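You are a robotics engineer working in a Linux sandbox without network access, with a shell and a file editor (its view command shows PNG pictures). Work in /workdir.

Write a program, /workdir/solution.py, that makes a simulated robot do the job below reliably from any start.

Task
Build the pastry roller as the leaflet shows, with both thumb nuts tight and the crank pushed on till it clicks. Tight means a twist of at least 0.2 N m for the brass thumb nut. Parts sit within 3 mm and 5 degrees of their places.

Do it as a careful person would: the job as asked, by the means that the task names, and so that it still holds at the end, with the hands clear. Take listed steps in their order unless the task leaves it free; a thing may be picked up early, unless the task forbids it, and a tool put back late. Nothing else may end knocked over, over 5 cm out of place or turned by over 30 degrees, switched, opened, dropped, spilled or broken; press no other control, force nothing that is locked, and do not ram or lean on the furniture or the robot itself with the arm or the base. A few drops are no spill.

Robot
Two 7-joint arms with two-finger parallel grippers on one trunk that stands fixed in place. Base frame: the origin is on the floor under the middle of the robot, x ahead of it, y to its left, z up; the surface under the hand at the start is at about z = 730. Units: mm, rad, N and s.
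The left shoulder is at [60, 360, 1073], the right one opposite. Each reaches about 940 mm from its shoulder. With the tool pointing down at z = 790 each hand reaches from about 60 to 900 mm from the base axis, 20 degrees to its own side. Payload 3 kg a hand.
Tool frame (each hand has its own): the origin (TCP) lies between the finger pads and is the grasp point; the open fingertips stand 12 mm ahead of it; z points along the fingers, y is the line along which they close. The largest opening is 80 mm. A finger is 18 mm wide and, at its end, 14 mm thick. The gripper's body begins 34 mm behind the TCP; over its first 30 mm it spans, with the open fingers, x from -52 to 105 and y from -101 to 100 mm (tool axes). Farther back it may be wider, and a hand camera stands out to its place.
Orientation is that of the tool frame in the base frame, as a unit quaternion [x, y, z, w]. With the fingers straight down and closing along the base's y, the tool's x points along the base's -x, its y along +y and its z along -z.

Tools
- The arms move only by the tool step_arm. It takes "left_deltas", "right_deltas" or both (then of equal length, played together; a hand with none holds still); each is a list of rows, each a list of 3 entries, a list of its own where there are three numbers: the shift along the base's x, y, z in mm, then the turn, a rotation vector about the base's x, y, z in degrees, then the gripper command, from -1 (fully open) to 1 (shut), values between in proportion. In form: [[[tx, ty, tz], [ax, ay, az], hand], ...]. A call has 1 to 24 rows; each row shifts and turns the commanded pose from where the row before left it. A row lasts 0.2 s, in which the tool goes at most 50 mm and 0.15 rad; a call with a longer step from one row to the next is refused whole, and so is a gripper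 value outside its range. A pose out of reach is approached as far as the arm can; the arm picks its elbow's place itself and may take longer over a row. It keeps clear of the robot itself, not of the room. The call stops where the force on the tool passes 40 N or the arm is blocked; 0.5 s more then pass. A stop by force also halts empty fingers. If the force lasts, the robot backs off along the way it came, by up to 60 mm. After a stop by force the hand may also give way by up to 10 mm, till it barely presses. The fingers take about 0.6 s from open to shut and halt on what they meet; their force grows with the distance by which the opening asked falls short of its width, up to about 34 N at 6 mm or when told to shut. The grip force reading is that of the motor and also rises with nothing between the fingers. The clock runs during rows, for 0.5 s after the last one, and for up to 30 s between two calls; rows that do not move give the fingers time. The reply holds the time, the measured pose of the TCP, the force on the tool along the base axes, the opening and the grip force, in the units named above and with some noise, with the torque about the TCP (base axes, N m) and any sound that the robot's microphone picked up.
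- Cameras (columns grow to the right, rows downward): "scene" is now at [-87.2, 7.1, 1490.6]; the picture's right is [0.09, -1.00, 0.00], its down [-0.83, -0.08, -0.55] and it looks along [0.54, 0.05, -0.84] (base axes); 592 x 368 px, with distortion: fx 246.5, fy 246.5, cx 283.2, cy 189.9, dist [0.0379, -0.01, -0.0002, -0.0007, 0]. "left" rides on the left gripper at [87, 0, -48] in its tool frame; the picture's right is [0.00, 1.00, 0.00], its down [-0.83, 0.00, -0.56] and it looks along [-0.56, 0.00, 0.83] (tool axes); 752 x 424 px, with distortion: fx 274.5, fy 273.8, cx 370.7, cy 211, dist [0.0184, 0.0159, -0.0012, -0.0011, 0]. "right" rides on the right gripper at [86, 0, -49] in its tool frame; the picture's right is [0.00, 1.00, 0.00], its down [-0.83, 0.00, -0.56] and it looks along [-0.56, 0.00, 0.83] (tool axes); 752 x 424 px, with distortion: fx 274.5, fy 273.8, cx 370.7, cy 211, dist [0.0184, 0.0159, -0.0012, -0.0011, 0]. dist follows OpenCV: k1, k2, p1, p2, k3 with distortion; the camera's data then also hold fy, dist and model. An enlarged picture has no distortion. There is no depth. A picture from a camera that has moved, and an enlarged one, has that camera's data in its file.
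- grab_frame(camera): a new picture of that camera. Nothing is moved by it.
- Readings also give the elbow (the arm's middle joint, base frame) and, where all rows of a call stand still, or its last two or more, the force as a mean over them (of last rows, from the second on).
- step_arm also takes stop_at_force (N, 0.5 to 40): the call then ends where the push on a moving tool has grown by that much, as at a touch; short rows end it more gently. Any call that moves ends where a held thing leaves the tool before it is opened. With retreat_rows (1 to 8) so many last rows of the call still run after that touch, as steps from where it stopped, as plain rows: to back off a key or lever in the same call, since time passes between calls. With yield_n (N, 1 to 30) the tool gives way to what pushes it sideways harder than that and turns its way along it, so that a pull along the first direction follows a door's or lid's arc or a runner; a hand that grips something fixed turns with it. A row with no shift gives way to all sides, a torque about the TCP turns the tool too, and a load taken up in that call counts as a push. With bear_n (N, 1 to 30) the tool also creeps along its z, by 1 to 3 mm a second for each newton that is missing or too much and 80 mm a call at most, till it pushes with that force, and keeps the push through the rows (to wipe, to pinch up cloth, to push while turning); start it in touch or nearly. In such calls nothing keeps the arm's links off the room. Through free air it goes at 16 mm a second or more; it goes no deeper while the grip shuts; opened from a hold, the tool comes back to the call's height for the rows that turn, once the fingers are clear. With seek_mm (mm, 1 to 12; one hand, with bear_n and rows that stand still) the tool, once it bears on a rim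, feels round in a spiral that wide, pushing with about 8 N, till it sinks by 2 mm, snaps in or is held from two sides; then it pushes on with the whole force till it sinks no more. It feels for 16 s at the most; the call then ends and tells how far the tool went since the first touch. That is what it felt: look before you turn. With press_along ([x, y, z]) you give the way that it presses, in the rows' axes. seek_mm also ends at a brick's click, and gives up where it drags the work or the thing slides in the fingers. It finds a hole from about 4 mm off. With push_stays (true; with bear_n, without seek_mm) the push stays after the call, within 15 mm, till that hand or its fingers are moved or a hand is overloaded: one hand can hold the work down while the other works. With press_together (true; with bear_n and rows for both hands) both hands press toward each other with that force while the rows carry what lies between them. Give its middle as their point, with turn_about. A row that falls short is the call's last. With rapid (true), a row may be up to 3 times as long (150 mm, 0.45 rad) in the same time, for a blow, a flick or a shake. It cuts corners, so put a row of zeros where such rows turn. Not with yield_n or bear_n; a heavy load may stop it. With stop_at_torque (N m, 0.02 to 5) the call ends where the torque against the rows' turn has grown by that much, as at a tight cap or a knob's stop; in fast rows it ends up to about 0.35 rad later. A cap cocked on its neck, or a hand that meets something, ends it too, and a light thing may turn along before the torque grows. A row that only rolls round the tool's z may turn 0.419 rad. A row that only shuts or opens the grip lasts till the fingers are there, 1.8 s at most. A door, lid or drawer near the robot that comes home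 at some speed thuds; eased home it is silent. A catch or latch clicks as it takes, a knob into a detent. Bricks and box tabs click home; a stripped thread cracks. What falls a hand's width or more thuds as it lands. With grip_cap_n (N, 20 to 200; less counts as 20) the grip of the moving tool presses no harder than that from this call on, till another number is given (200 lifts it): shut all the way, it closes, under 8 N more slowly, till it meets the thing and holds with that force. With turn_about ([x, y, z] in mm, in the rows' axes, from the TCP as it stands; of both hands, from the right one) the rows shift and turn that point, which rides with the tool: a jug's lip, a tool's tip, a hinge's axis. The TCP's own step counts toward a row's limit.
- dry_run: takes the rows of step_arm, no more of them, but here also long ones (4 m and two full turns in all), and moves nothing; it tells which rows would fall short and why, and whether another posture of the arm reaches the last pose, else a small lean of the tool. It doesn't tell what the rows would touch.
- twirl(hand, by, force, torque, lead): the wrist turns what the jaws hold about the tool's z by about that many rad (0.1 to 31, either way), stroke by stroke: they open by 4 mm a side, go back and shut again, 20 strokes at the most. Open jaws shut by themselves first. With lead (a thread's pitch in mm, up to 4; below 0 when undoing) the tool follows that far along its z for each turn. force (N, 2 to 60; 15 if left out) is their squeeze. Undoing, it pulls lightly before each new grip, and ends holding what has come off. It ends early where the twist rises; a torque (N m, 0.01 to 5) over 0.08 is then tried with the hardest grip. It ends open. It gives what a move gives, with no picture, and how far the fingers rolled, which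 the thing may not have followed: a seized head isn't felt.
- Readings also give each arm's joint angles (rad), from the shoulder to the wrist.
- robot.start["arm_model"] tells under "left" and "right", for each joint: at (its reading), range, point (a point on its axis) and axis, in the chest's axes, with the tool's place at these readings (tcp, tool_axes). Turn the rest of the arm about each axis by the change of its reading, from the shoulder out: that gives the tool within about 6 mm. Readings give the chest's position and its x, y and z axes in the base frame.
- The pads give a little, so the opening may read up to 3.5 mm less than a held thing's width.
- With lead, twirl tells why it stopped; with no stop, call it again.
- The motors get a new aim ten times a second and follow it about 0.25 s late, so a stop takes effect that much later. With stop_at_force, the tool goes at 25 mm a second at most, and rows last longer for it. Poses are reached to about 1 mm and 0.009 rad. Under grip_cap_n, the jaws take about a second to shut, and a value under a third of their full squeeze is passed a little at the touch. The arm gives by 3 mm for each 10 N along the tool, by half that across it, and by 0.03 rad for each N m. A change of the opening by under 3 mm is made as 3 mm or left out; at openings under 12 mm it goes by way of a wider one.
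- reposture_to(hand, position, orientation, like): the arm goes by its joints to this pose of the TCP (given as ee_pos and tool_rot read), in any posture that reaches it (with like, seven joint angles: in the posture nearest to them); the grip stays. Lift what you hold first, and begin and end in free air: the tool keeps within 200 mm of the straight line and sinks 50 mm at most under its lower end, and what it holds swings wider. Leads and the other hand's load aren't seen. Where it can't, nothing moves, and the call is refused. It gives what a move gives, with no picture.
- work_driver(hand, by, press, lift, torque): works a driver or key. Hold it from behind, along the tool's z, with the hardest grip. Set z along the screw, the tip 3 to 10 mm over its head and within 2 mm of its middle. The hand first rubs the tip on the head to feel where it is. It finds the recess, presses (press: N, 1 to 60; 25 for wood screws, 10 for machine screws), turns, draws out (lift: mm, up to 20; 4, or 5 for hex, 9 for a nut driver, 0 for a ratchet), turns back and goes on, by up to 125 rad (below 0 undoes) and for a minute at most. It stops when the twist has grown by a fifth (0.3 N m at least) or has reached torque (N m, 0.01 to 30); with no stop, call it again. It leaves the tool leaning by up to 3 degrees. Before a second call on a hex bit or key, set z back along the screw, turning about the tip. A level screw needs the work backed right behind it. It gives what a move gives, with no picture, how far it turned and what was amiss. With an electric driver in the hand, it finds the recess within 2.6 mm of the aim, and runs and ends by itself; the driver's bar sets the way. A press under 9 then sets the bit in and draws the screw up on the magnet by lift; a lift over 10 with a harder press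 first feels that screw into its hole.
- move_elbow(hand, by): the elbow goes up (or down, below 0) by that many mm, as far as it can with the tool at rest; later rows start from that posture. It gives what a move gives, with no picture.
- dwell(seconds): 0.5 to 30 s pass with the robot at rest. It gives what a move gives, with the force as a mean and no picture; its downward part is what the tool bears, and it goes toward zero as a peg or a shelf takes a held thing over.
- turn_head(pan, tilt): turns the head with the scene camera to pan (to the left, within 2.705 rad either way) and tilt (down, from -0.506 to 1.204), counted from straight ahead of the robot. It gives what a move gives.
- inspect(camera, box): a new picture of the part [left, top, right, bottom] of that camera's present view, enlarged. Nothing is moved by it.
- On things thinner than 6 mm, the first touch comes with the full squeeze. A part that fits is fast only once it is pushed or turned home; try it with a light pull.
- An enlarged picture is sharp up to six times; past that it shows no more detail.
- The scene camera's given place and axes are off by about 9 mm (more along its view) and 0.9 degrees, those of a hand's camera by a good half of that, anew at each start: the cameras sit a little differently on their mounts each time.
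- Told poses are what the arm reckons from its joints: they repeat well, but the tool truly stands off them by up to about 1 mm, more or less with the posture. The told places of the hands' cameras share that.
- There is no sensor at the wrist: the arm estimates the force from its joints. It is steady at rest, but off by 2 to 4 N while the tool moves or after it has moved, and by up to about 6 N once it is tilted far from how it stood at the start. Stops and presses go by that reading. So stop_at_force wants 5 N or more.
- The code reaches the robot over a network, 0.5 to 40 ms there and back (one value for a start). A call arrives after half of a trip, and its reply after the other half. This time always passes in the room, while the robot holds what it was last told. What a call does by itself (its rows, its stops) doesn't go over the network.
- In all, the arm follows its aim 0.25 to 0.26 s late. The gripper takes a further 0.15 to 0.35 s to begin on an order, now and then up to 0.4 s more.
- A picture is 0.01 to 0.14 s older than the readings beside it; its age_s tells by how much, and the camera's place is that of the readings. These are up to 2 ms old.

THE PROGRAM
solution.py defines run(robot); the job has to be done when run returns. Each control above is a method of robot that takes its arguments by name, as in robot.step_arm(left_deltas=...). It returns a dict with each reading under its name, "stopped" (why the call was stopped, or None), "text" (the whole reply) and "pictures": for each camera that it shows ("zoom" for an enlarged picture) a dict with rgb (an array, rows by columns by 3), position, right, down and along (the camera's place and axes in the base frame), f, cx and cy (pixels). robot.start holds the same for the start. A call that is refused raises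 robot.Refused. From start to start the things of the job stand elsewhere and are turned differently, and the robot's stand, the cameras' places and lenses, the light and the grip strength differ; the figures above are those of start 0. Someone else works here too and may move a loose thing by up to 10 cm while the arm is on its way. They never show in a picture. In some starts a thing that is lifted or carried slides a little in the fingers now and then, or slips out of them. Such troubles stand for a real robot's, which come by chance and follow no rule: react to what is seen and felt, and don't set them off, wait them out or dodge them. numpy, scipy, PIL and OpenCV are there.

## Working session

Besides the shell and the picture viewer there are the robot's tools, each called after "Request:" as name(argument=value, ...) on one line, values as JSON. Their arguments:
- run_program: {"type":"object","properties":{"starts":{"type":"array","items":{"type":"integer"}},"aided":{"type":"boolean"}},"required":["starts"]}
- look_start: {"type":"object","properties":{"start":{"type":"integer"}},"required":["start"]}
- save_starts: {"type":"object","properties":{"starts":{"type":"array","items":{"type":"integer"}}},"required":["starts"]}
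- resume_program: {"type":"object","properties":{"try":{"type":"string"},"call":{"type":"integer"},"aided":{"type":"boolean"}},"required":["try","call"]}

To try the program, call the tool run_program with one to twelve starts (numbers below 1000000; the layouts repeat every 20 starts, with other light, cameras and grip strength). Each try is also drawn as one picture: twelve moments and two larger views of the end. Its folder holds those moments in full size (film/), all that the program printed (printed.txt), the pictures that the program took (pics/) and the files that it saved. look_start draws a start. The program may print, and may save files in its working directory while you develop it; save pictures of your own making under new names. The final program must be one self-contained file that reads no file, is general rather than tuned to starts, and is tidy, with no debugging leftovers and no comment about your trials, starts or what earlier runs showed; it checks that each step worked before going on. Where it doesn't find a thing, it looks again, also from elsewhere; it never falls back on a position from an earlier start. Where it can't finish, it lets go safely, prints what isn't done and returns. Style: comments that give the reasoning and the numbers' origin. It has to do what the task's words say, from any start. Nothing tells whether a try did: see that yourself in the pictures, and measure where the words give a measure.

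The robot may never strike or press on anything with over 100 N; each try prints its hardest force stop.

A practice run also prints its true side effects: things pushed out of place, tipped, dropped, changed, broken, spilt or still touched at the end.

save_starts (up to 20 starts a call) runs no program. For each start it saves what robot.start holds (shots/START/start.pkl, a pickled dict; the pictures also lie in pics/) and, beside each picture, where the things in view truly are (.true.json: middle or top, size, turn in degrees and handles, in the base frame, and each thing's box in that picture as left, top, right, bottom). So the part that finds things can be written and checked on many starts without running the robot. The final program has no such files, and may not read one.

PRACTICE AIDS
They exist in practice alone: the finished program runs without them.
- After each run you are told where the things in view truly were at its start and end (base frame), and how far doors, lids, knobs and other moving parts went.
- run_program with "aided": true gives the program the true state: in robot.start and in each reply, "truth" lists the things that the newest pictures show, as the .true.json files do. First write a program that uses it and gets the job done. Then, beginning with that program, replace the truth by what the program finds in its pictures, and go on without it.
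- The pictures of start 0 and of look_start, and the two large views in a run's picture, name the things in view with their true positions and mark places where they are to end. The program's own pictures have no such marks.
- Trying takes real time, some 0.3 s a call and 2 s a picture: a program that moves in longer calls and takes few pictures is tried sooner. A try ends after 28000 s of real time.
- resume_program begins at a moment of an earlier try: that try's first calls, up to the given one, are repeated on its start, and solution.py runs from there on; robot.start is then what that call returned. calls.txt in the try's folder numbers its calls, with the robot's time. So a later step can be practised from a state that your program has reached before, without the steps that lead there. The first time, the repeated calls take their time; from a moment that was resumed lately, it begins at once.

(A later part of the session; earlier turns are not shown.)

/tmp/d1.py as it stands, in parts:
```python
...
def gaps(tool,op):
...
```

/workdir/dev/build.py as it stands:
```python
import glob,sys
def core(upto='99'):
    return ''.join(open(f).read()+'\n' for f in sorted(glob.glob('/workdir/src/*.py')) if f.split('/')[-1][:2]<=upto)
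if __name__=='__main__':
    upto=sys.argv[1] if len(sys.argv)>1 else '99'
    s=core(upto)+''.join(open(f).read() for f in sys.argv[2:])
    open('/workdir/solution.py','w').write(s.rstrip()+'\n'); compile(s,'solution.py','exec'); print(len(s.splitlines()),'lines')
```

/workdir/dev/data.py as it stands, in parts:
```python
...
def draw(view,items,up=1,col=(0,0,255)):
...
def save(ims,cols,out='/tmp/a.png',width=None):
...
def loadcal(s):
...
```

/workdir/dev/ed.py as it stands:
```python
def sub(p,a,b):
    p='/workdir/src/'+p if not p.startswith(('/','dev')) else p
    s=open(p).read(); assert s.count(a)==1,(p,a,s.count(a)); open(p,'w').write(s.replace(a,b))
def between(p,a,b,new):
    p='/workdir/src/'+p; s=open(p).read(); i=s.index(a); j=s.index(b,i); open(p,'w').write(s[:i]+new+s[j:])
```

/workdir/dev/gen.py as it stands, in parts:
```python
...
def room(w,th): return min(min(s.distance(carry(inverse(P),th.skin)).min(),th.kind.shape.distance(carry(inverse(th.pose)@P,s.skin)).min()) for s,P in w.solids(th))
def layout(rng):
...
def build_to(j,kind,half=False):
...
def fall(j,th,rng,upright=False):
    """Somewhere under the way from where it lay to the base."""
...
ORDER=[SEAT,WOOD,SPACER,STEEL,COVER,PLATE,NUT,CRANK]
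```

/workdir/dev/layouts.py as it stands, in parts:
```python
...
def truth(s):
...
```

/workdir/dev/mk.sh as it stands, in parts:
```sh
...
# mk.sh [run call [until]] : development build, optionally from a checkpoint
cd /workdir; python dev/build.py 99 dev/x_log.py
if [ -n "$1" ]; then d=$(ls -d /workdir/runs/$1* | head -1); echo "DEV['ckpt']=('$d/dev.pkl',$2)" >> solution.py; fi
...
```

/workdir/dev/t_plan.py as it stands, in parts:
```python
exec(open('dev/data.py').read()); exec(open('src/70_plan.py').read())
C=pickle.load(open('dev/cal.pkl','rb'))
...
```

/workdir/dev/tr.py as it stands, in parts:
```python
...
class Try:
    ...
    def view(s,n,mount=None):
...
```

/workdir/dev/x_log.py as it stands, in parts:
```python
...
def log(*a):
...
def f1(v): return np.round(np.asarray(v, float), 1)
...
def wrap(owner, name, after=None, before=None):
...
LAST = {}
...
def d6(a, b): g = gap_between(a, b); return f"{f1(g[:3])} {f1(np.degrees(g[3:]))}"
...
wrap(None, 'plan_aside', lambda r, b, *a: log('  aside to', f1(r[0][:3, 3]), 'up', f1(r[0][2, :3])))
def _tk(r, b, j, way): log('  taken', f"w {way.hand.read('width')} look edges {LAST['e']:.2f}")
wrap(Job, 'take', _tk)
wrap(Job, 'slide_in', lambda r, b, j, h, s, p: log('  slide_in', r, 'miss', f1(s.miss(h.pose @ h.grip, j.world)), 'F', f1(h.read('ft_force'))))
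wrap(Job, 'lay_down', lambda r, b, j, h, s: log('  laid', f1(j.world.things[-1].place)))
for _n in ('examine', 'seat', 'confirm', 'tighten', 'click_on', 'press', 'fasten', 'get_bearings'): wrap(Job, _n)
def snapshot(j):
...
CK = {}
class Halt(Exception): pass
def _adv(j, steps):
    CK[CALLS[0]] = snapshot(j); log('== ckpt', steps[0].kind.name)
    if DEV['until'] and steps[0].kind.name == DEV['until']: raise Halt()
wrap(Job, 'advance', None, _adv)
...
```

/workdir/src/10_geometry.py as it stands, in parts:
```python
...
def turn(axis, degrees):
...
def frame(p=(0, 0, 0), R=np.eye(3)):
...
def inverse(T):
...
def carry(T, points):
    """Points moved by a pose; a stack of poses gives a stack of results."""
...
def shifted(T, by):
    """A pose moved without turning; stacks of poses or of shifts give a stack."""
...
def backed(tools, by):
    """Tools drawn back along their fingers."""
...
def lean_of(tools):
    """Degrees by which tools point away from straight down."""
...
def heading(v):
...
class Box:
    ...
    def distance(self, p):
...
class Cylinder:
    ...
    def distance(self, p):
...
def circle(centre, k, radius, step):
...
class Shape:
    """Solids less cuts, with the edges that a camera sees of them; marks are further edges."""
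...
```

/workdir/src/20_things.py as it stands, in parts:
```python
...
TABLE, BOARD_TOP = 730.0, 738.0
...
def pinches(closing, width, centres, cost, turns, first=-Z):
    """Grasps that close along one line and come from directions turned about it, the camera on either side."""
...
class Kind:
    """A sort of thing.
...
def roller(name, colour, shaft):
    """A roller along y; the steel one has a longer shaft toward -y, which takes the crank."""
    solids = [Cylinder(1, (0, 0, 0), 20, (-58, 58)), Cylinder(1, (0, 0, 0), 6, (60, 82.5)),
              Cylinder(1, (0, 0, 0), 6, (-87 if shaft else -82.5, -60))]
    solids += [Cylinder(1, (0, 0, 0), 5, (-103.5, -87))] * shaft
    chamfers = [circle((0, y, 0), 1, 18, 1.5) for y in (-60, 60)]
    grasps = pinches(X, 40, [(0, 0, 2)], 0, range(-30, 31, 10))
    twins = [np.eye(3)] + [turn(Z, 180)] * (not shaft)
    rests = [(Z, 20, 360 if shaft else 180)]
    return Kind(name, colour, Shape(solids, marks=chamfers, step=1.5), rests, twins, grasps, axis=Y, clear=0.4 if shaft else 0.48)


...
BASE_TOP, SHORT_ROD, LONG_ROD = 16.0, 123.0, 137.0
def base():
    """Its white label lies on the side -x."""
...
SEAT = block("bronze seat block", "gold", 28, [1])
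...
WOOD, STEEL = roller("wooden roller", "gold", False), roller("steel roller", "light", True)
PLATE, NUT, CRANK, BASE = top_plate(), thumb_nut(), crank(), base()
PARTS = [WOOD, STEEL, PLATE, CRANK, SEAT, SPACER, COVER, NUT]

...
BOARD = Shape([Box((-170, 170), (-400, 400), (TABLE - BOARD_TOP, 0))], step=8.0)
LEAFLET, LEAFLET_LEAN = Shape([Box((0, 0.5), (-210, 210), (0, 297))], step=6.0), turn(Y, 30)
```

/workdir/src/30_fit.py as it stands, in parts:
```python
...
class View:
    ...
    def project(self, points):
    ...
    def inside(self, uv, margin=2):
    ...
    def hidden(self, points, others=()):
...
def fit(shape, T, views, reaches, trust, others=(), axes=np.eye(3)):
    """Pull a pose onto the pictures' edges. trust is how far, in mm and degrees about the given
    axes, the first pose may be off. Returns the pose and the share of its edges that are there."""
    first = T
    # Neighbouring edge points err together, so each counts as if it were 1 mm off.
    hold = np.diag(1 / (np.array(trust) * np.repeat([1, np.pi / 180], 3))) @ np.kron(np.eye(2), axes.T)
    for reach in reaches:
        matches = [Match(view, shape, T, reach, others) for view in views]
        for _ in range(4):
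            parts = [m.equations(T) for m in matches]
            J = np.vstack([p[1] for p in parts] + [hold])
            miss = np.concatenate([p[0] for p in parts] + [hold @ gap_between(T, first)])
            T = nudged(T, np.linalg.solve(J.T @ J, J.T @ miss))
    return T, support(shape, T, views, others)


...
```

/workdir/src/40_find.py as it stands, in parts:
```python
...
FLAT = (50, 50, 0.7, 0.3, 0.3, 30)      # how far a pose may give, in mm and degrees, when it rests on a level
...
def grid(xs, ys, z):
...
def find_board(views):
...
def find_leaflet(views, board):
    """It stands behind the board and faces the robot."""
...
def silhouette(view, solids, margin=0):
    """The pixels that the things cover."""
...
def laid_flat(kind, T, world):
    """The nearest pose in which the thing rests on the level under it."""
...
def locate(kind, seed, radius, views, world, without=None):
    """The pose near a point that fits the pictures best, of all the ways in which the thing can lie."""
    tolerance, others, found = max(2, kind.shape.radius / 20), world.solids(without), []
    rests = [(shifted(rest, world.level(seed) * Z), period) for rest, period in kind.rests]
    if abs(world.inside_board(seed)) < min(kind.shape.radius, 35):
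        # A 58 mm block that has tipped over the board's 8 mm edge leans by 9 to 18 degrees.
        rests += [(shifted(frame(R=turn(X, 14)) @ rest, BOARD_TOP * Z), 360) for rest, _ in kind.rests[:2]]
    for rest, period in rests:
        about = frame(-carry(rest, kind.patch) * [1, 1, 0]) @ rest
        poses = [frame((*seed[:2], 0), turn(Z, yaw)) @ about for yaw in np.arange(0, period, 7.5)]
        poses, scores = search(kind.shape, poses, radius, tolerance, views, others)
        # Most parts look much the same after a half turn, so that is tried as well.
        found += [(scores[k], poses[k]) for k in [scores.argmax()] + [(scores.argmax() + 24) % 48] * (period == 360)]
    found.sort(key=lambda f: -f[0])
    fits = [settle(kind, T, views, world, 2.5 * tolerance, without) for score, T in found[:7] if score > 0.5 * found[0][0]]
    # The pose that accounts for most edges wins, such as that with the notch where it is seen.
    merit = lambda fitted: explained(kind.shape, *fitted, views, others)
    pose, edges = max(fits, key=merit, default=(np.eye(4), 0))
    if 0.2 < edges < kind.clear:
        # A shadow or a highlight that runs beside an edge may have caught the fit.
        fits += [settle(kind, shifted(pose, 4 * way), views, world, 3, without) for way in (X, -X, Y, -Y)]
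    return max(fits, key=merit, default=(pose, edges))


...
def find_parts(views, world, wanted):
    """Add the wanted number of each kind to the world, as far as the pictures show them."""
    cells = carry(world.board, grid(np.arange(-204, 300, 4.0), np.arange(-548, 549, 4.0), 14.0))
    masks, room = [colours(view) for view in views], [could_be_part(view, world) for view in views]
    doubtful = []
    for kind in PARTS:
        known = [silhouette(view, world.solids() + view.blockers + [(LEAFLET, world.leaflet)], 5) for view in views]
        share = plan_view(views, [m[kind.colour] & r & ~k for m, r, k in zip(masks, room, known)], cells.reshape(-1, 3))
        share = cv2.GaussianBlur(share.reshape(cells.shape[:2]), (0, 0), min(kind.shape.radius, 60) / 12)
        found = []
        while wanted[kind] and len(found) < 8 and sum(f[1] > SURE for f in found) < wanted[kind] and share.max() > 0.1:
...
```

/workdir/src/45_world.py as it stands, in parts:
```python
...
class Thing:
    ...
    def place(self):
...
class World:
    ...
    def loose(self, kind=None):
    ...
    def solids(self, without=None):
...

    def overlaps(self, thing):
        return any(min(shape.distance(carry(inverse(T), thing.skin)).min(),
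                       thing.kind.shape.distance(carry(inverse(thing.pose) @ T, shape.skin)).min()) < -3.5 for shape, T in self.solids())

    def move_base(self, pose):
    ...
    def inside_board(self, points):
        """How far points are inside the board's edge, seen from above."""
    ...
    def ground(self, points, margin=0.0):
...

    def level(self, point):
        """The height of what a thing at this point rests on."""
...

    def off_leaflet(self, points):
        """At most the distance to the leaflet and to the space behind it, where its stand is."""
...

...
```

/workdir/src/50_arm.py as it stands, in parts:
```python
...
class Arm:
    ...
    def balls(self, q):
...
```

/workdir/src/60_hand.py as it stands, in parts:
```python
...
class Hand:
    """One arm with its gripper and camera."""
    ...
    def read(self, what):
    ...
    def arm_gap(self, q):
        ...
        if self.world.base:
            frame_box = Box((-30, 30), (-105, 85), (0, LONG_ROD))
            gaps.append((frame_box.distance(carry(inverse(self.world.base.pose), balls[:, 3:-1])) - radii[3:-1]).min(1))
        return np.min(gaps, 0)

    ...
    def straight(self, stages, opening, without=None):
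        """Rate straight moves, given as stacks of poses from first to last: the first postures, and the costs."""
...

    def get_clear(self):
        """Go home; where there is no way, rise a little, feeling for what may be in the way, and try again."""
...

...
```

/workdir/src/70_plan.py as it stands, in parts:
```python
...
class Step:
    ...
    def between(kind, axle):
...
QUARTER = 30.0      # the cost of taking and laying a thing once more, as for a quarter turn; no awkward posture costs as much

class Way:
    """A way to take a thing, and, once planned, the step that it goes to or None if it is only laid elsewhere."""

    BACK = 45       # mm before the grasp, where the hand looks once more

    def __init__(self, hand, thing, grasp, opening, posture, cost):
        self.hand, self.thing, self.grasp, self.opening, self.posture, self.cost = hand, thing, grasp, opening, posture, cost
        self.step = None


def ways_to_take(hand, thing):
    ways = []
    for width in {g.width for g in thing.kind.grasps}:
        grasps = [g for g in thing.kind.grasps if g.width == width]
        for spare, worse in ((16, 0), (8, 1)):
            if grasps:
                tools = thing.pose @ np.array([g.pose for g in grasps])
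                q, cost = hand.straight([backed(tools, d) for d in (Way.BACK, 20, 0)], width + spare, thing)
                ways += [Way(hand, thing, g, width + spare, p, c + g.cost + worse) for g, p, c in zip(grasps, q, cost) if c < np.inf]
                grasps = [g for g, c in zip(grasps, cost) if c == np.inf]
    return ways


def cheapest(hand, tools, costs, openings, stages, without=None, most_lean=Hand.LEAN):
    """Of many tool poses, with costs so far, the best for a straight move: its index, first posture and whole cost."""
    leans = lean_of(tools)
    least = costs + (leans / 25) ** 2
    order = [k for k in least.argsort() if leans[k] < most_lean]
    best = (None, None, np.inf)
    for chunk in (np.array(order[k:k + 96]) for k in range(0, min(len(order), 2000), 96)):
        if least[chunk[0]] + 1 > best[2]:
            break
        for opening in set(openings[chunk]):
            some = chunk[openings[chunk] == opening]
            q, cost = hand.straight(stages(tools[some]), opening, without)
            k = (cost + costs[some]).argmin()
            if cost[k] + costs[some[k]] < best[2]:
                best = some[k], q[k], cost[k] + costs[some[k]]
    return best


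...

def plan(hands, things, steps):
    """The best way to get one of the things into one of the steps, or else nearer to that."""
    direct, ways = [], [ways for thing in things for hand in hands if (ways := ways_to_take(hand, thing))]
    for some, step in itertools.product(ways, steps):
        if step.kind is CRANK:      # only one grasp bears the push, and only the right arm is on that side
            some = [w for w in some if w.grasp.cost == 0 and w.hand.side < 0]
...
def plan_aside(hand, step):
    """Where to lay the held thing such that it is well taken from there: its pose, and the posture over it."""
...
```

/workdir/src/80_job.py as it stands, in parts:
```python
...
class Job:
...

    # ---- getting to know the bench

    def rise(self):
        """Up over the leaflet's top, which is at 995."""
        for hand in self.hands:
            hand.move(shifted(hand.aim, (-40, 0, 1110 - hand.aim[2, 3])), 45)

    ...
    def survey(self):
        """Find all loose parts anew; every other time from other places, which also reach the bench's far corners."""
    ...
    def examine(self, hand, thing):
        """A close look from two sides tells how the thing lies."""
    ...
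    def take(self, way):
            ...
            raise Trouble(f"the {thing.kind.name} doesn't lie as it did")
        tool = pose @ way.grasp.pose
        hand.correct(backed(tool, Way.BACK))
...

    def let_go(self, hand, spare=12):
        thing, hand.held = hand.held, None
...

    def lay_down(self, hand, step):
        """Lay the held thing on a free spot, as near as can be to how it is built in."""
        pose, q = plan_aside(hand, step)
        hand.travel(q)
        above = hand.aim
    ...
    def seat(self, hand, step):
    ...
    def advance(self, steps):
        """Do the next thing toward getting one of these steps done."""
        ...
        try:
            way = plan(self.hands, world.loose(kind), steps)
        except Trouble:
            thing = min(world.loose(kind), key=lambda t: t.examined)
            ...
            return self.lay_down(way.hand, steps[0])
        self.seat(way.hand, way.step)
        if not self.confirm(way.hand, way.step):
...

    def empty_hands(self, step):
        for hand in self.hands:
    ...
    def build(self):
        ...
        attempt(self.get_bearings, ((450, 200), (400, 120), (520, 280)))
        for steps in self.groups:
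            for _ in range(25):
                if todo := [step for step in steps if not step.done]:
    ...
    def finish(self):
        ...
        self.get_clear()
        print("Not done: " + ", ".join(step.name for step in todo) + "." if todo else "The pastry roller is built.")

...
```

```bash
cd /workdir; export OMP_NUM_THREADS=1; cp -r src /tmp/src_033; cat > /tmp/e7.py <<'E'
exec(open('/workdir/dev/ed.py').read())
sub('20_things.py','''    grasps = pinches(X, 40, [(0, 0, 2)], 0, range(-30, 31, 10))
''','''    grasps = (pinches(X, 40, [(0, 0, 2)], 0, range(-30, 31, 10))
              + pinches(X, 40, [(0, y, 6) for y in (-45, -22, 0, 22, 45)], 3, range(-45, 46, 15)))
''')
sub('20_things.py','''PARTS = [WOOD''','''# The room that the finished roller takes up over the base, with 4 mm to spare.
FRAME = Kind("frame", None, Shape([Box((-33, 33), (-108, 87), (BASE_TOP, LONG_ROD + 4))], step=4.0), [])
PARTS = [WOOD''')
between('60_hand.py','            frame_box = Box(','        return np.min(gaps, 0)','''            gaps.append((FRAME.shape.distance(carry(inverse(self.world.base.pose), balls[:, 3:-1])) - radii[3:-1]).min(1))
''')
sub('45_world.py','''    def overlaps(self, thing):
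        return any(min(shape.distance(carry(inverse(T), thing.skin)).min(),
                       thing.kind.shape.distance(carry(inverse(thing.pose) @ T, shape.skin)).min()) < -3.5 for shape, T in self.solids())
''','''    def overlaps(self, thing, without=None):
        """Whether a thing would be deeper in another than a picture's error explains."""
        return any(min(shape.distance(carry(inverse(T), thing.skin)).min(),
                       thing.kind.shape.distance(carry(inverse(thing.pose) @ T, shape.skin)).min()) < -3.5
                   for shape, T in self.solids(without))
''')
between('70_plan.py','class Way:','def cheapest(','''class Way:
    """A way to take a thing, and, once planned, the step that it goes to or None if it is only laid elsewhere.

    tool: the pose in which the fingers shut, in the thing's frame.
    """

    BACK = 45       # mm before the grasp, where the hand looks once more

    def __init__(self, hand, thing, grasp, tool, opening, posture, cost):
        self.hand, self.thing, self.grasp, self.tool = hand, thing, grasp, tool
        self.opening, self.posture, self.cost, self.step = opening, posture, cost, None


def free_ways(hand, thing, grasps, tools, opening, worse, without):
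    q, cost = hand.straight([backed(tools, d) for d in (Way.BACK, 20, 0)], opening, without)
    return [Way(hand, thing, grasp, inverse(thing.pose) @ tool, opening, posture, c + grasp.cost + worse)
            for grasp, tool, posture, c in zip(grasps, tools, q, cost) if c < np.inf]


def square_ways(hand, thing):
    """The ways that leave the thing where it lies till it is lifted; the jaws open less where there is little room."""
    ways = []
    for width, (spare, worse) in itertools.product({g.width for g in thing.kind.grasps}, ((16, 0), (8, 1))):
        found = {way.grasp for way in ways}
        if grasps := [g for g in thing.kind.grasps if g.width == width and g not in found]:
            ways += free_ways(hand, thing, grasps, thing.pose @ np.array([g.pose for g in grasps]), width + spare, worse, thing)
    return ways


def rough_ways(hand, thing):
    """For a tight spot: the jaws come askew, tilted or off to one side, and in shutting draw the thing into the grasp."""
    ways, usable = [], [g for g in thing.kind.grasps if lean_of(thing.pose @ g.pose) < Hand.LEAN and abs(thing.pose[2] @ g.pose[:, 1]) < 0.3]
    for width, skew, tilt, aside in itertools.product({g.width for g in usable}, (0, -20, 20, -40, 40), (0, -11, 11), (0, -10, 10)):
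        opening = (width + 24 * abs(math.sin(math.radians(skew)))) / math.cos(math.radians(skew)) + 2 * abs(aside) + 8 + abs(tilt) / 4
        # The pads turn a thing square only if it is no thicker than they are wide.
        if opening <= 80 and (width <= 18 or not skew):
            grasps = [g for g in usable if g.width == width]
            tools = thing.pose @ np.array([g.pose for g in grasps])
            tools[:, :3, :3] = turn(Z, skew) @ tools[:, :3, :3]
            worse = QUARTER + abs(skew) / 20 + abs(tilt) / 10 + abs(aside) / 10
            ways += free_ways(hand, thing, grasps, tools @ frame((0, aside, 0), turn(X, tilt)), opening, worse, None)
    drawn = lambda way: Thing(thing.kind, thing.pose @ way.tool @ inverse(way.grasp.pose))
    return [way for way in sorted(ways, key=lambda way: way.cost)[:200] if not hand.world.overlaps(drawn(way), thing)]


def gets_shut_in(hands, thing):
    """Whether a hand can get at a thing now, but could do so no longer, or only roughly, beside the finished roller."""
    world = hands[0].world
    for find in (square_ways, rough_ways) if np.linalg.norm(thing.place - world.base.place) < 280 else ():
        if any(find(hand, thing) for hand in hands):
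            world.things.append(Thing(FRAME, world.base.pose))
            shut_in = not any(find(hand, thing) for hand in hands)
            world.things.pop()
            return shut_in
    return False


''')
sub('70_plan.py','''def plan(hands, things, steps):
    """The best way to get one of the things into one of the steps, or else nearer to that."""
    direct, ways = [], [ways for thing in things for hand in hands if (ways := ways_to_take(hand, thing))]
    for some, step in itertools.product(ways, steps):
''','''def plan(hands, things, steps, early=False):
    """The best way to get one of the things into one of the steps, or else, or if it is too early for that, nearer to it."""
    ways_by = lambda find: [ways for thing in things for hand in hands if (ways := find(hand, thing))]
    direct, ways = [], ways_by(square_ways) or ways_by(rough_ways)
    for some, step in itertools.product(ways, [] if early else steps):
''')
sub('80_job.py','tool = pose @ way.grasp.pose','tool = pose @ way.tool')
sub('80_job.py','''    def lay_down(self, hand, step):
        """Lay the held thing on a free spot, as near as can be to how it is built in."""
        pose, q = plan_aside(hand, step)
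''','''    def lay_down(self, hand):
        """Lay the held thing on a free spot, as near as can be to how it is built in."""
        pose, q = plan_aside(hand, self.todo(hand.held.kind)[0])
''')
sub('80_job.py','''    # ---- getting to know the bench
''','''    def todo(self, kind=None):
        return [step for steps in self.groups for step in steps if not step.done and kind in (None, step.kind)]

    # ---- getting to know the bench
''')
sub('80_job.py','''    def let_go(self''','''    def fetch(self, things, early=False):
        """Take the one of these like things that is best to take, after a close look at it, and tell the way."""
        choose = lambda things: plan(self.hands, things, self.todo(things[0].kind), early)
        try:
            way = choose(things)
        except Trouble:
            thing = min(things, key=lambda t: t.examined)
            self.examine(self.left if thing.place[1] > 0 else self.right, thing)
            way = choose(things)
        if not way.thing.examined:
            self.examine(way.hand, way.thing)
            way = choose([way.thing])
        self.take(way)
        return way

    def let_go(self''')
between('80_job.py','''        try:
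            way = plan(self.hands, world.loose(kind), steps)''','        self.seat(way.hand, way.step)','''        way = self.fetch(world.loose(kind))
        if not way.step:
            return self.lay_down(way.hand)
''')
between('80_job.py','    def empty_hands(self','    def get_clear(self','''    def make_room(self):
        """Lay aside the parts for later steps that the growing roller would shut in. Tell that none is left."""
        self.survey()
        for thing in self.world.loose():
            if thing.kind is not SEAT and gets_shut_in(self.hands, thing):
                self.lay_down(self.fetch([thing], early=True).hand)
        return True

    def persist(self, action, tries):
        """Repeat an action, each time with empty hands, till it tells that it is done. Tell whether it did."""
        for _ in range(tries):
            try:
                self.empty_hands()
                if action():
                    return True
            except Trouble as why:
                print(f"Trying again: {why}.")
                self.get_clear()
        return False

    def empty_hands(self):
        for hand in self.hands:
            if hand.held:
                self.lay_down(hand)

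''')
between('80_job.py','''        for steps in self.groups:
            for _ in range(25):''','''        for hand in self.hands:
            if hand.held:       # there''','''        self.persist(self.make_room, 4)
        for steps in self.groups:
            if not self.persist(lambda: self.advance(self.todo(steps[0].kind)) or not self.todo(steps[0].kind), 25):
                return

    def finish(self):
        self.persist(lambda: True, 3)
''')
sub('80_job.py','''        print("Not done: " + ", ".join(step.name for step in todo) + "." if todo else "The pastry roller is built.")''','''        todo = ", ".join(step.name for step in self.todo())
        print(f"Not done: {todo}." if todo else "The pastry roller is built.")''')
E
python /tmp/e7.py; sed -i 's/ways_to_take/square_ways/g' dev/*.py; sed -n '/def advance/,/^def attempt/p' src/80_job.py
```

```text
    def advance(self, steps):
        """Do the next thing toward getting one of these steps done."""
        world, kind = self.world, steps[0].kind
        for step in steps:
            if step.thing:
                return self.fasten(step)
        if len(world.loose(kind)) < len(steps):
            self.survey()
        # One that slipped out over its place may have dropped right in; but a crank is on only if it has clicked.
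        if world.clicked if kind is CRANK else len(world.loose(kind)) < len(steps):
            if any(self.confirm(step.tried, step) for step in steps if step.tried):
                return
        if not world.loose(kind):
            raise Trouble(f"no {kind.name} was found")
        way = self.fetch(world.loose(kind))
        if not way.step:
            return self.lay_down(way.hand)
        self.seat(way.hand, way.step)
        if not self.confirm(way.hand, way.step):
            raise Trouble(f"the {way.step.name} isn't seen in its place")

    def make_room(self):
        """Lay aside the parts for later steps that the growing roller would shut in. Tell that none is left."""
        self.survey()
        for thing in self.world.loose():
            if thing.kind is not SEAT and gets_shut_in(self.hands, thing):
                self.lay_down(self.fetch([thing], early=True).hand)
        return True

    def persist(self, action, tries):
        """Repeat an action, each time with empty hands, till it tells that it is done. Tell whether it did."""
        for _ in range(tries):
            try:
                self.empty_hands()
                if action():
                    return True
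            except Trouble as why:
                print(f"Trying again: {why}.")
                self.get_clear()
        return False

    def empty_hands(self):
        for hand in self.hands:
            if hand.held:
                self.lay_down(hand)

    def get_clear(self):
        for hand in self.hands:
            hand.get_clear()

    def build(self):
        self.rise()
        attempt(self.get_bearings, ((450, 200), (400, 120), (520, 280)))
        self.persist(self.make_room, 4)
        for steps in self.groups:
            if not self.persist(lambda: self.advance(self.todo(steps[0].kind)) or not self.todo(steps[0].kind), 25):
                return

    def finish(self):
        self.persist(lambda: True, 3)
        for hand in self.hands:
            if hand.held:       # there was no way to a free spot, so it is set down on whatever is under it
                with contextlib.suppress(Trouble):
                    hand.move(shifted(hand.aim, (TABLE - hand.aim[2, 3]) * Z), 3, TOUCH)
                    self.let_go(hand)
                    hand.move(shifted(hand.aim, 40 * Z), 10)
        self.get_clear()
        todo = ", ".join(step.name for step in self.todo())
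        print(f"Not done: {todo}." if todo else "The pastry roller is built.")


def attempt(action, variants):
```

```bash
cd /workdir; export OMP_NUM_THREADS=1; cat > /tmp/e8.py <<'E'
exec(open('/workdir/dev/ed.py').read())
sub('80_job.py','''    def advance(self, steps):
        """Do the next thing toward getting one of these steps done."""
        world, kind = self.world, steps[0].kind
''','''    def advance(self, kind):
        """Do the next thing toward building in the parts of a kind."""
        world, steps = self.world, self.todo(kind)
''')
between('80_job.py','    def make_room(self','    def empty_hands(self','''    def make_room(self):
        """Lay aside the parts for later steps that the growing roller would shut in."""
        self.survey()
        for thing in self.world.loose():
            if thing.kind is not SEAT and gets_shut_in(self.hands, thing):
                self.lay_down(self.fetch([thing], early=True).hand)

    def went_well(self, action, *arguments):
        """Do something, starting with empty hands. If it goes wrong, say why and get clear."""
        try:
            self.empty_hands()
            action(*arguments)
            return True
        except Trouble as why:
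            print(f"Trying again: {why}.")
            self.get_clear()
            return False

''')
between('80_job.py','        self.persist(self.make_room, 4)','''        for hand in self.hands:
            if hand.held:       # there''','''        any(self.went_well(self.make_room) for _ in range(4))
        for kind in (steps[0].kind for steps in self.groups):
            for _ in range(25):
                if self.todo(kind):
                    self.went_well(self.advance, kind)
            if self.todo(kind):
                return

    def finish(self):
        any(self.went_well(self.empty_hands) for _ in range(3))
''')
sub('80_job.py','''        any(self.went_well(self.make_room) for _ in range(4))
''','''        for _ in range(4):
            if self.went_well(self.make_room):
                break
''')
sub('80_job.py','''        any(self.went_well(self.empty_hands) for _ in range(3))
''','''        for _ in range(3):
            self.went_well(self.empty_hands)
''')
sub('dev/x_log.py','''def _adv(j, steps):
    CK[CALLS[0]] = snapshot(j); log('== ckpt', steps[0].kind.name)
    if DEV['until'] and steps[0].kind.name == DEV['until']: raise Halt()''','''wrap(None, 'gets_shut_in', lambda r, b, h, t: r and log('SHUT IN', t.kind.name, f1(t.place)))
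def _adv(j, kind):
    CK[CALLS[0]] = snapshot(j); log('== ckpt', kind.name)
    if DEV['until'] and kind.name == DEV['until']: raise Halt()''')
sub('dev/x_log.py','lambda r, b, j, h, s: log(\'  laid\'','lambda r, b, j, h: log(\'  laid\'')
sub('dev/x_log.py',"""f"w {way.hand.read('width')} look edges {LAST['e']:.2f}")""","""f"w {way.hand.read('width')} look edges {LAST['e']:.2f}", '' if np.allclose(way.tool, way.grasp.pose) else 'ROUGH ' + d6(way.grasp.pose, way.tool))""")
E
python /tmp/e8.py; python dev/build.py; ls runs/01[458]*/data.pkl | wc -l; cat dev/t_parts.py; cat > dev/t_reach.py <<'E'
exec(open('/workdir/dev/gen.py').read())
mode=sys.argv[1]; seeds=eval(sys.argv[2]); stuck={}; rough={}; n={}; bad=[]; moved=[]; slow=0
def tally(d,k): d[k.name]=d.get(k.name,0)+1
for seed in seeds:
    rng=np.random.default_rng(seed); j=layout(rng); w=j.world; ok=True
    if mode=='start':
        for th in w.loose():
            if th.kind is not SEAT and gets_shut_in(j.hands,th):
                steps=j.todo(th.kind); way=plan(j.hands,[th],steps,True); h=way.hand; h.held,h.grip=th,inverse(way.grasp.pose); h.readings[h.name+'_width']=way.grasp.width-0.5; w.things.remove(th); was=th.place-w.base.place
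                pose,q=plan_aside(h,steps[0]); h.held=None; th.pose=laid_flat(th.kind,pose,w); w.things.append(th)
                moved.append(f"{seed} {th.kind.name[:5]} {was[:2].round().astype(int).tolist()}>{(th.place-w.base.place)[:2].round().astype(int).tolist()}"+'R'*(way.cost>2*QUARTER))
    for kind in ORDER:
        build_to(j,kind); things=w.loose(kind)
        if mode=='fall': things=things[:1]; fall(j,things[0],rng)
        for th in things:
            tally(n,kind)
            if np.linalg.norm(th.place-w.base.place)<300 and not any(square_ways(h,th) for h in j.hands):
                t0=time.time(); r=[x for h in j.hands for x in rough_ways(h,th)]; slow=max(slow,time.time()-t0)
                tally(rough if r else stuck,kind)
                if not r: bad.append(f"{seed} {kind.name[:5]} {(th.place-w.base.place).round().astype(int).tolist()}")
print(mode,len(seeds),'stuck',stuck,'rough',rough,f'slowest {slow:.0f}s'); print('; '.join(bad[:40])); print('moved',len(moved),'; '.join(moved[:30]))
E
(timeout 3000 python dev/t_reach.py start "range(100)" > /tmp/o1 2>&1 & timeout 3000 python dev/t_reach.py fall "range(70)" > /tmp/o2 2>&1 &) ; sleep 1
```

```text
1960 lines
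20
exec(open('dev/data.py').read())
NAMES={SEAT:'bronze seat block',SPACER:'white spacer block',COVER:'black cover block',WOOD:'wooden roller',STEEL:'steel drive roller',PLATE:'red top plate',NUT:'brass thumb nut',CRANK:'roller crank'}
MID={STEEL:(0,-10.5,0),PLATE:(0,0,12),CRANK:(26.7,-33,0)}
import os; VERB=os.environ.get('V')
C=pickle.load(open('dev/cal.pkl','rb'))
for s in map(int,sys.argv[1:]) if len(sys.argv)>1 else range(20):
    V,m,T,B,A=loadcal(s); t0=time.time(); LOG=[]
    w=World(); w.board=find_board(V['over']); w.leaflet=C[s][1]; w.base=Thing(BASE,A); w.things=[w.base]
    find_parts(V['survey'],w,{k:k.count for k in PARTS})
    out=[]; good=[]; bad=[]
    def err(K,P):
        c=carry(P,MID.get(K,(0,0,0))); t=min(T[NAMES[K]],key=lambda t:np.linalg.norm(c-t['centre'])); return c-t['centre'],t
    for th in w.things[1:]:
        e,t=err(th.kind,th.pose); tilt=angle(th.pose[:3,2],Z)
        if np.abs(e).max()>2.5 or (th.kind not in(WOOD,STEEL,CRANK) and abs(tilt-t['tilt'])>3): out.append(f"{th.kind.name[:6]} {e.round()} tilt {tilt:.0f}/{t['tilt']}")
    for K,P,e,ti,seed in LOG:
        (good if np.abs(err(K,P)[0]).max()<8 else bad).append((round(float(e),2),round(float(ti),2),K.name[:5]))
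    print(s,len(w.things)-1,f'{time.time()-t0:.0f}s',out,'good',min(good),min(good,key=lambda g:g[1]),'bad',len(bad),sorted(bad)[::-1][:2],flush=True)
    pickle.dump([(PARTS.index(t.kind),t.pose) for t in w.things[1:]],open(f'/tmp/world{s}.pkl','wb'))
```

```bash
cd /workdir; export OMP_NUM_THREADS=1; sed -i "s#/tmp/world{s}.pkl#/workdir/dev/worlds/world{s}.pkl#" dev/gen.py; cat > /tmp/e9.py <<'E'
exec(open('/workdir/dev/ed.py').read())
between('45_world.py','    def level(self','    def off_leaflet','''    def level(self, points):
        """The height of what things at these points rest on."""
        on_base = np.all(np.abs(carry(inverse(self.base.pose), points)[..., :2]) < (58, 94), -1)
        return np.where(on_base, BOARD_TOP + BASE_TOP, self.ground(points))

''')
sub('20_things.py','''# The room that''','''# The base less its red plate, which parts of other colours may have fallen on.
RODS_AND_LABEL = Shape([*BASE.shape.solids[1:], Box((-57, -42), (-51, 51), (BASE_TOP - 1, BASE_TOP))], step=20.0)
# The room that''')
sub('40_find.py','''    if abs(world.inside_board(seed)) < min(kind.shape.radius, 35):
        # A 58 mm block that has tipped over the board's 8 mm edge leans by 9 to 18 degrees.
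        rests += [(shifted(frame(R=turn(X, 14)) @ rest, BOARD_TOP * Z), 360) for rest, _ in kind.rests[:2]]
''','''    levels = world.level(circle(seed, 2, min(kind.shape.radius, 35), 10)[:, :3])
    if np.ptp(levels) > 0:
        # A 58 mm block that has tipped over the board's 8 mm edge leans by some 14 degrees, over the base's 16 mm by 22.
        tipped = frame((levels.min() + 4 + np.ptp(levels) / 2) * Z, turn(X, 6 + np.ptp(levels)))
        rests += [(tipped @ rest, 360) for rest, _ in kind.rests[:2]]
''')
sub('40_find.py','''np.arange(-548, 549, 4.0), 14.0))
''','''np.arange(-548, 549, 4.0), 0.0))
    cells[..., 2] = world.level(cells) + 14     # about the middle of a part
''')
sub('40_find.py','''        known = [silhouette(view, world.solids() + view.blockers + [(LEAFLET, world.leaflet)], 5) for view in views]
''','''        fixed = [(LEAFLET, world.leaflet), (BASE.shape if kind is PLATE else RODS_AND_LABEL, world.base.pose)]
        known = [silhouette(view, world.solids(world.base) + view.blockers + fixed, 5) for view in views]
''')
E
python /tmp/e9.py; sed -i "s#open(f'/tmp/world{s}.pkl','wb')#open(f'/tmp/newworld{s}.pkl','wb')#" dev/t_parts.py; sleep 500; cat /tmp/o1 /tmp/o2
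```

```text
Traceback (most recent call last):
  File "/workdir/dev/t_reach.py", line 11, in <module>
    moved.append(f"{seed} {th.kind.name[:5]} {was[:2].round().astype(int).tolist()}>{(th.place-w.base.place)[:2].round().astype(int).tolist()}"+'R'*(way.cost>2*QUARTER))
                                                                                                                                                ~~~^^~~~~~~~~~~~~~~~~~~~
TypeError: can't multiply sequence by non-int of type 'numpy.bool'
```

```bash
cd /workdir; export OMP_NUM_THREADS=1; sed -i "s/'R'\*(way.cost>2\*QUARTER)/'R'*int(way.cost>2*QUARTER)/" dev/t_reach.py; (timeout 3000 python dev/t_reach.py start "range(100)" > /tmp/o1 2>&1 &); sleep 560; cat /tmp/o1 /tmp/o2
```

```text
fall 70 stuck {'thumb nut': 10, 'top plate': 2, 'black cover block': 2, 'wooden roller': 3, 'bronze seat block': 6, 'steel roller': 1, 'crank': 1} rough {'bronze seat block': 8, 'wooden roller': 4, 'top plate': 4, 'crank': 2, 'thumb nut': 2} slowest 49s
9 thumb [36, -18, 29]; 11 top p [-88, 43, 0]; 12 thumb [-29, -9, 26]; 15 thumb [-36, 15, 29]; 16 black [90, -85, 13]; 19 thumb [-32, -39, 26]; 21 woode [44, 195, 20]; 23 woode [-3, -14, 36]; 24 top p [-53, 32, 16]; 26 woode [103, -6, 20]; 31 bronz [-22, 26, 25]; 32 thumb [84, -5, 13]; 33 bronz [32, 9, 25]; 33 thumb [83, -69, 13]; 43 bronz [20, -18, 25]; 48 bronz [13, 19, 25]; 52 thumb [72, -48, 10]; 54 thumb [95, -13, 13]; 56 steel [-49, 40, 36]; 56 thumb [33, -44, 26]; 57 black [53, 39, 25]; 59 thumb [-32, 38, 26]; 59 crank [-36, -71, 27]; 62 bronz [2, -30, 30]; 65 bronz [-5, -50, 25]
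moved 0 
```

```bash
cd /workdir; export OMP_NUM_THREADS=1; cat > /tmp/e10.py <<'E'
exec(open('/workdir/dev/ed.py').read())
between('70_plan.py','def rough_ways(','def gets_shut_in','''def rough_ways(hand, thing):
    """For a tight spot: the jaws come askew, tilted or off to one side, and in shutting draw the thing into the grasp."""
    usable = [g for g in thing.kind.grasps if lean_of(thing.pose @ g.pose) < Hand.LEAN and abs(thing.pose[2] @ g.pose[:, 1]) < 0.3]
    ways, usable = [], usable[::1 + len(usable) // 350]
    for width, skew, tilt, aside in itertools.product({g.width for g in usable}, (0, -20, 20, -40, 40), (0, -11, 11), (0, -10, 10)):
        opening = (width + 24 * abs(math.sin(math.radians(skew)))) / math.cos(math.radians(skew)) + 2 * abs(aside) + 8 + abs(tilt) / 4
        # The pads turn a long thing, and the more readily the thinner it is.
        if opening <= 80 and (width < thing.kind.shape.radius or not skew):
            grasps = [g for g in usable if g.width == width]
            tools = thing.pose @ np.array([g.pose for g in grasps])
            tools[:, :3, :3] = turn(Z, skew) @ tools[:, :3, :3]
            worse = QUARTER + abs(skew) * width / 300 + abs(tilt) / 10 + abs(aside) / 10
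            ways += free_ways(hand, thing, grasps, tools @ frame((0, aside, 0), turn(X, tilt)), opening, worse, None)
    drawn = lambda way: Thing(thing.kind, thing.pose @ way.tool @ inverse(way.grasp.pose))
    return [way for way in sorted(ways, key=lambda way: way.cost)[:200] if not hand.world.overlaps(drawn(way), thing)]


''')
E
python /tmp/e10.py; python - <<'E'
exec(open('/workdir/dev/tr.py').read().split("if __name__")[0])
for k in PARTS: print(k.name,len(k.grasps),round(k.shape.radius),{g.width for g in k.grasps})
E
timeout 560 python dev/t_parts.py 0 1 2 3 4 5 6 7 8 9 2>&1 | cut -c1-200 | tail -12; cat /tmp/o1
```

```text
wooden roller 66 83 {40}
steel roller 64 104 {40}
top plate 32 86 {13}
crank 70 90 {22, 7}
bronze seat block 744 33 {18, 58, 28}
white spacer block 744 37 {41.5, 18, 58}
black cover block 752 33 {18, 26, 58}
thumb nut 1932 16 {25.5, 20}
Traceback (most recent call last):
  File "/workdir/dev/t_parts.py", line 18, in <module>
    print(s,len(w.things)-1,f'{time.time()-t0:.0f}s',out,'good',min(good),min(good,key=lambda g:g[1]),'bad',len(bad),sorted(bad)[::-1][:2],flush=True)
                                                                ~~~^^^^^^
ValueError: min() iterable argument is empty
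```

```bash
cd /workdir; export OMP_NUM_THREADS=1; sed -i "s/,out,'good'.*flush=True)/,out,flush=True)/" dev/t_parts.py; timeout 570 python dev/t_parts.py 2>&1 | cut -c1-200 | tail -22; cat /tmp/o1
```

```text
0 12 17s []
1 12 22s ['crank [-3.  0.  0.] tilt 0/90']
2 12 18s []
3 12 30s []
4 12 18s []
5 12 31s ['top pl [ 0. -1.  3.] tilt 2/0']
6 12 34s []
7 12 23s []
8 12 23s []
9 12 30s []
10 12 22s []
11 12 27s []
12 12 25s []
13 12 31s ['steel  [1. 3. 0.] tilt 0/90']
14 12 24s []
15 12 23s []
16 12 23s []
17 12 23s ['white  [ 2. -3. -0.] tilt 0/0', 'black  [ 1. -3.  0.] tilt 0/0', 'thumb  [ 0. -3.  0.] tilt 0/0']
18 12 34s []
19 12 27s ['top pl [-0. -0.  2.] tilt 2/14']
```

```bash
cd /workdir; export OMP_NUM_THREADS=1; cat > /tmp/w5.py <<'E'
exec(open('dev/data.py').read())
import layouts
def off(P,s):
    L=[t for t in layouts.truth(s) if 'leaflet' in t['name']]
    if not L: return None
    R=turn(Z,L[0]['yaw']+90); c=np.array(L[0]['centre']); return '%5.1f/%4.1f z%4.0f'%((R@LEAFLET_LEAN@X)@(P[:3,3]-c),heading(P[:3,0])-L[0]['yaw']-90,P[2,3])
for s in range(20):
    V,m,T,B,A=loadcal(s); board=fit(BOARD,find_board(V['over']),V['over'],(12,8,5),FLAT)[0]
    P=find_leaflet(V['over'],board)
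    Q,e=fit(LEAFLET,P,V['over']+V['survey'],(12,8,5),(50,50,2,0.5,0.5,30))
    Q2=find_leaflet(V['over']+V['survey'],board)
    print(s,off(P,s),'|',off(Q,s),round(e,2),'|',off(Q2,s),flush=True)
    if s==14: save([draw(v,[(LEAFLET,P)]) for v in V['over']],2)
E
timeout 570 python /tmp/w5.py; cat /tmp/o1
```

```text
0 -18.2/ 0.1 z 735 | -18.2/-0.0 z 734 0.53 | -18.1/-0.0 z 733
1 -17.7/-0.7 z 735 | -19.3/-0.7 z 734 0.58 | -17.3/-0.4 z 735
2 -18.5/ 0.3 z 738 | -19.6/ 0.3 z 738 0.45 | -22.8/-1.5 z 739
3 -19.0/-0.4 z 735 | -19.7/-0.4 z 736 0.7 | -26.7/ 1.5 z 742
4 -21.2/ 0.4 z 737 | -21.7/ 0.4 z 737 0.61 | -21.1/ 0.4 z 735
5 -22.1/-0.9 z 738 | -22.2/-0.8 z 738 0.6 | -22.9/-0.9 z 738
6 -20.8/-0.4 z 736 | -20.6/-0.4 z 736 0.63 | -21.0/-0.3 z 736
7 -19.5/-0.3 z 737 | -19.4/-0.3 z 736 0.76 | -19.5/-0.3 z 736
8 -17.4/-0.1 z 735 | -18.6/-0.0 z 736 0.61 | -19.2/ 0.3 z 734
9 None | None 0.66 | None
10 -26.3/-0.6 z 741 | -22.3/ 0.2 z 738 0.64 | -21.8/ 0.3 z 738
11 -15.5/-0.5 z 733 | -20.0/-0.2 z 736 0.67 | -27.9/-1.9 z 742
12 -21.0/-0.6 z 737 | -21.0/-0.6 z 737 0.64 | -21.2/-0.6 z 737
13 -23.4/ 0.1 z 740 | -24.8/ 0.2 z 741 0.7 | -24.7/ 0.2 z 741
14 -20.5/ 0.3 z 739 | -24.3/ 1.0 z 741 0.57 | -24.0/ 1.0 z 741
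15 -22.0/-0.3 z 738 | -21.7/-0.1 z 738 0.7 | -21.6/-0.2 z 738
16 -21.5/ 0.3 z 739 | -22.0/ 0.4 z 739 0.71 | -22.0/ 0.4 z 739
17 -19.8/-0.5 z 739 | -24.5/-0.3 z 742 0.56 | -18.6/-0.9 z 739
18 -21.6/-0.1 z 740 | -23.2/ 0.1 z 741 0.63 | -22.7/ 0.0 z 740
19 -21.8/-0.0 z 738 | -20.6/-0.1 z 737 0.73 | -27.6/ 0.3 z 742
```

View /tmp/a.png

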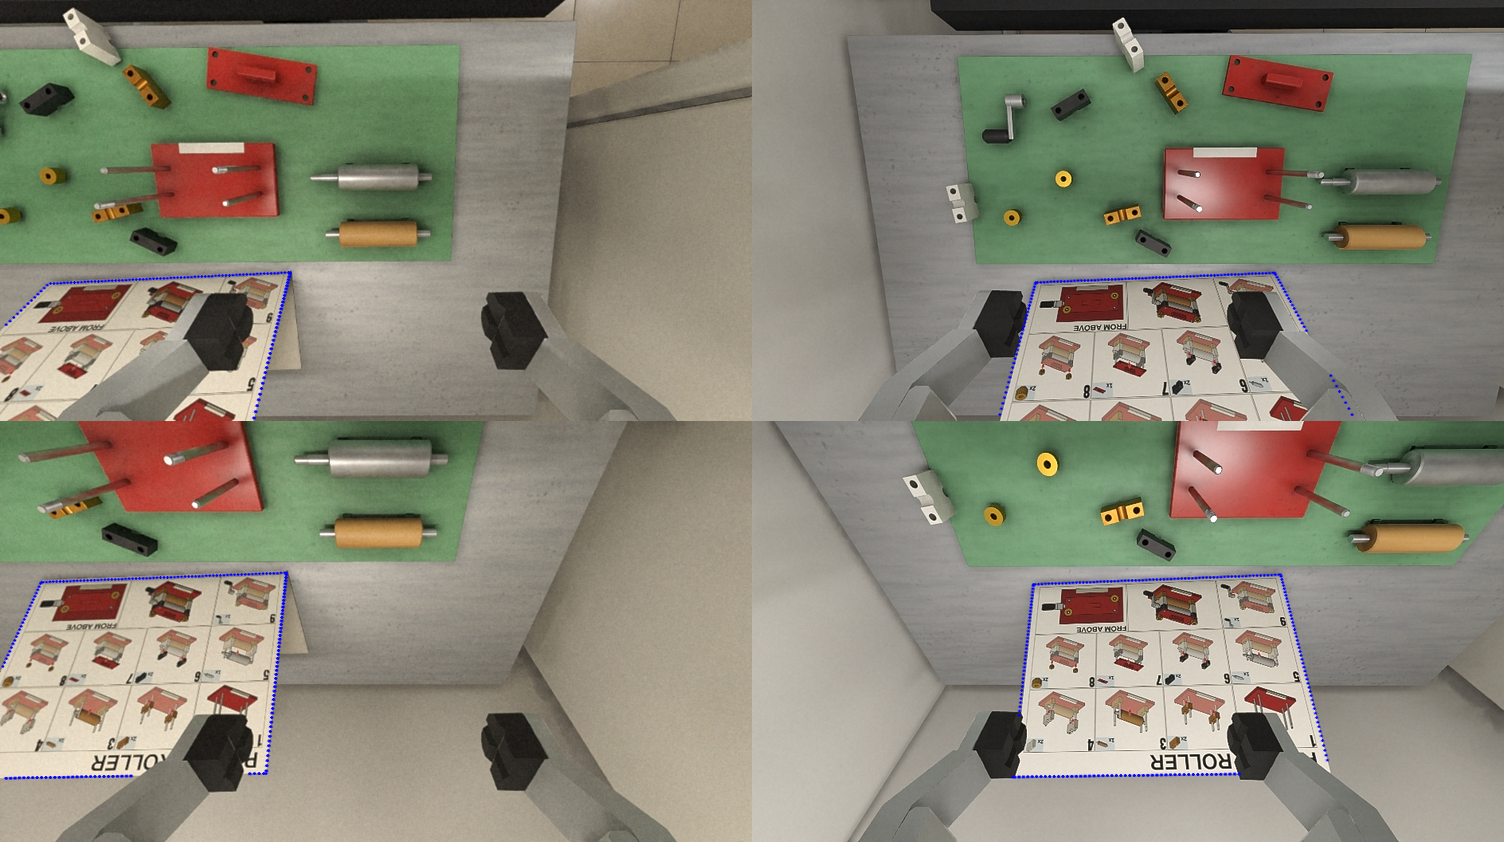

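```bash
cd /workdir; export OMP_NUM_THREADS=1; cat > /tmp/w6.py <<'E'
exec(open('dev/data.py').read())
best=[]
for s in range(20):
    V,m,T,B,A=loadcal(s); P=find_leaflet(V['over'],B)
    for v in V['survey']+sum((V[k] for k in V if k not in('over','survey')),[]):
        pts=carry(P,np.array([(0,y,z) for y in(-210,105) for z in (0,100)]))
        uv=v.project(pts)
        if v.inside(uv).all() and not v.hidden(carry(P,grid(np.array([0.]),np.linspace(-200,100,10),50).reshape(-1,3))).any(): best.append((cv2.contourArea(uv[[0,1,3,2]].astype(np.float32)),v,P))
best.sort(key=lambda b:-b[0]); ims=[]
for a,v,P in best[:2]:
    ys,zs=np.meshgrid(np.arange(105,-210,-.25),np.arange(100,0,-.25)); uv=v.project(carry(P,np.stack([0*ys,ys,zs],-1).reshape(-1,3))).reshape(*ys.shape,2).astype(np.float32)
    ims.append(cv2.remap(v.rgb,uv[...,0],uv[...,1],cv2.INTER_CUBIC))
save(ims,1)
E
timeout 570 python /tmp/w6.py; cat /tmp/o1
```

```text
Traceback (most recent call last):
  File "/tmp/w6.py", line 13, in <module>
    save(ims,1)
    ~~~~^^^^^^^
  File "<string>", line 27, in save
IndexError: list index out of range
```

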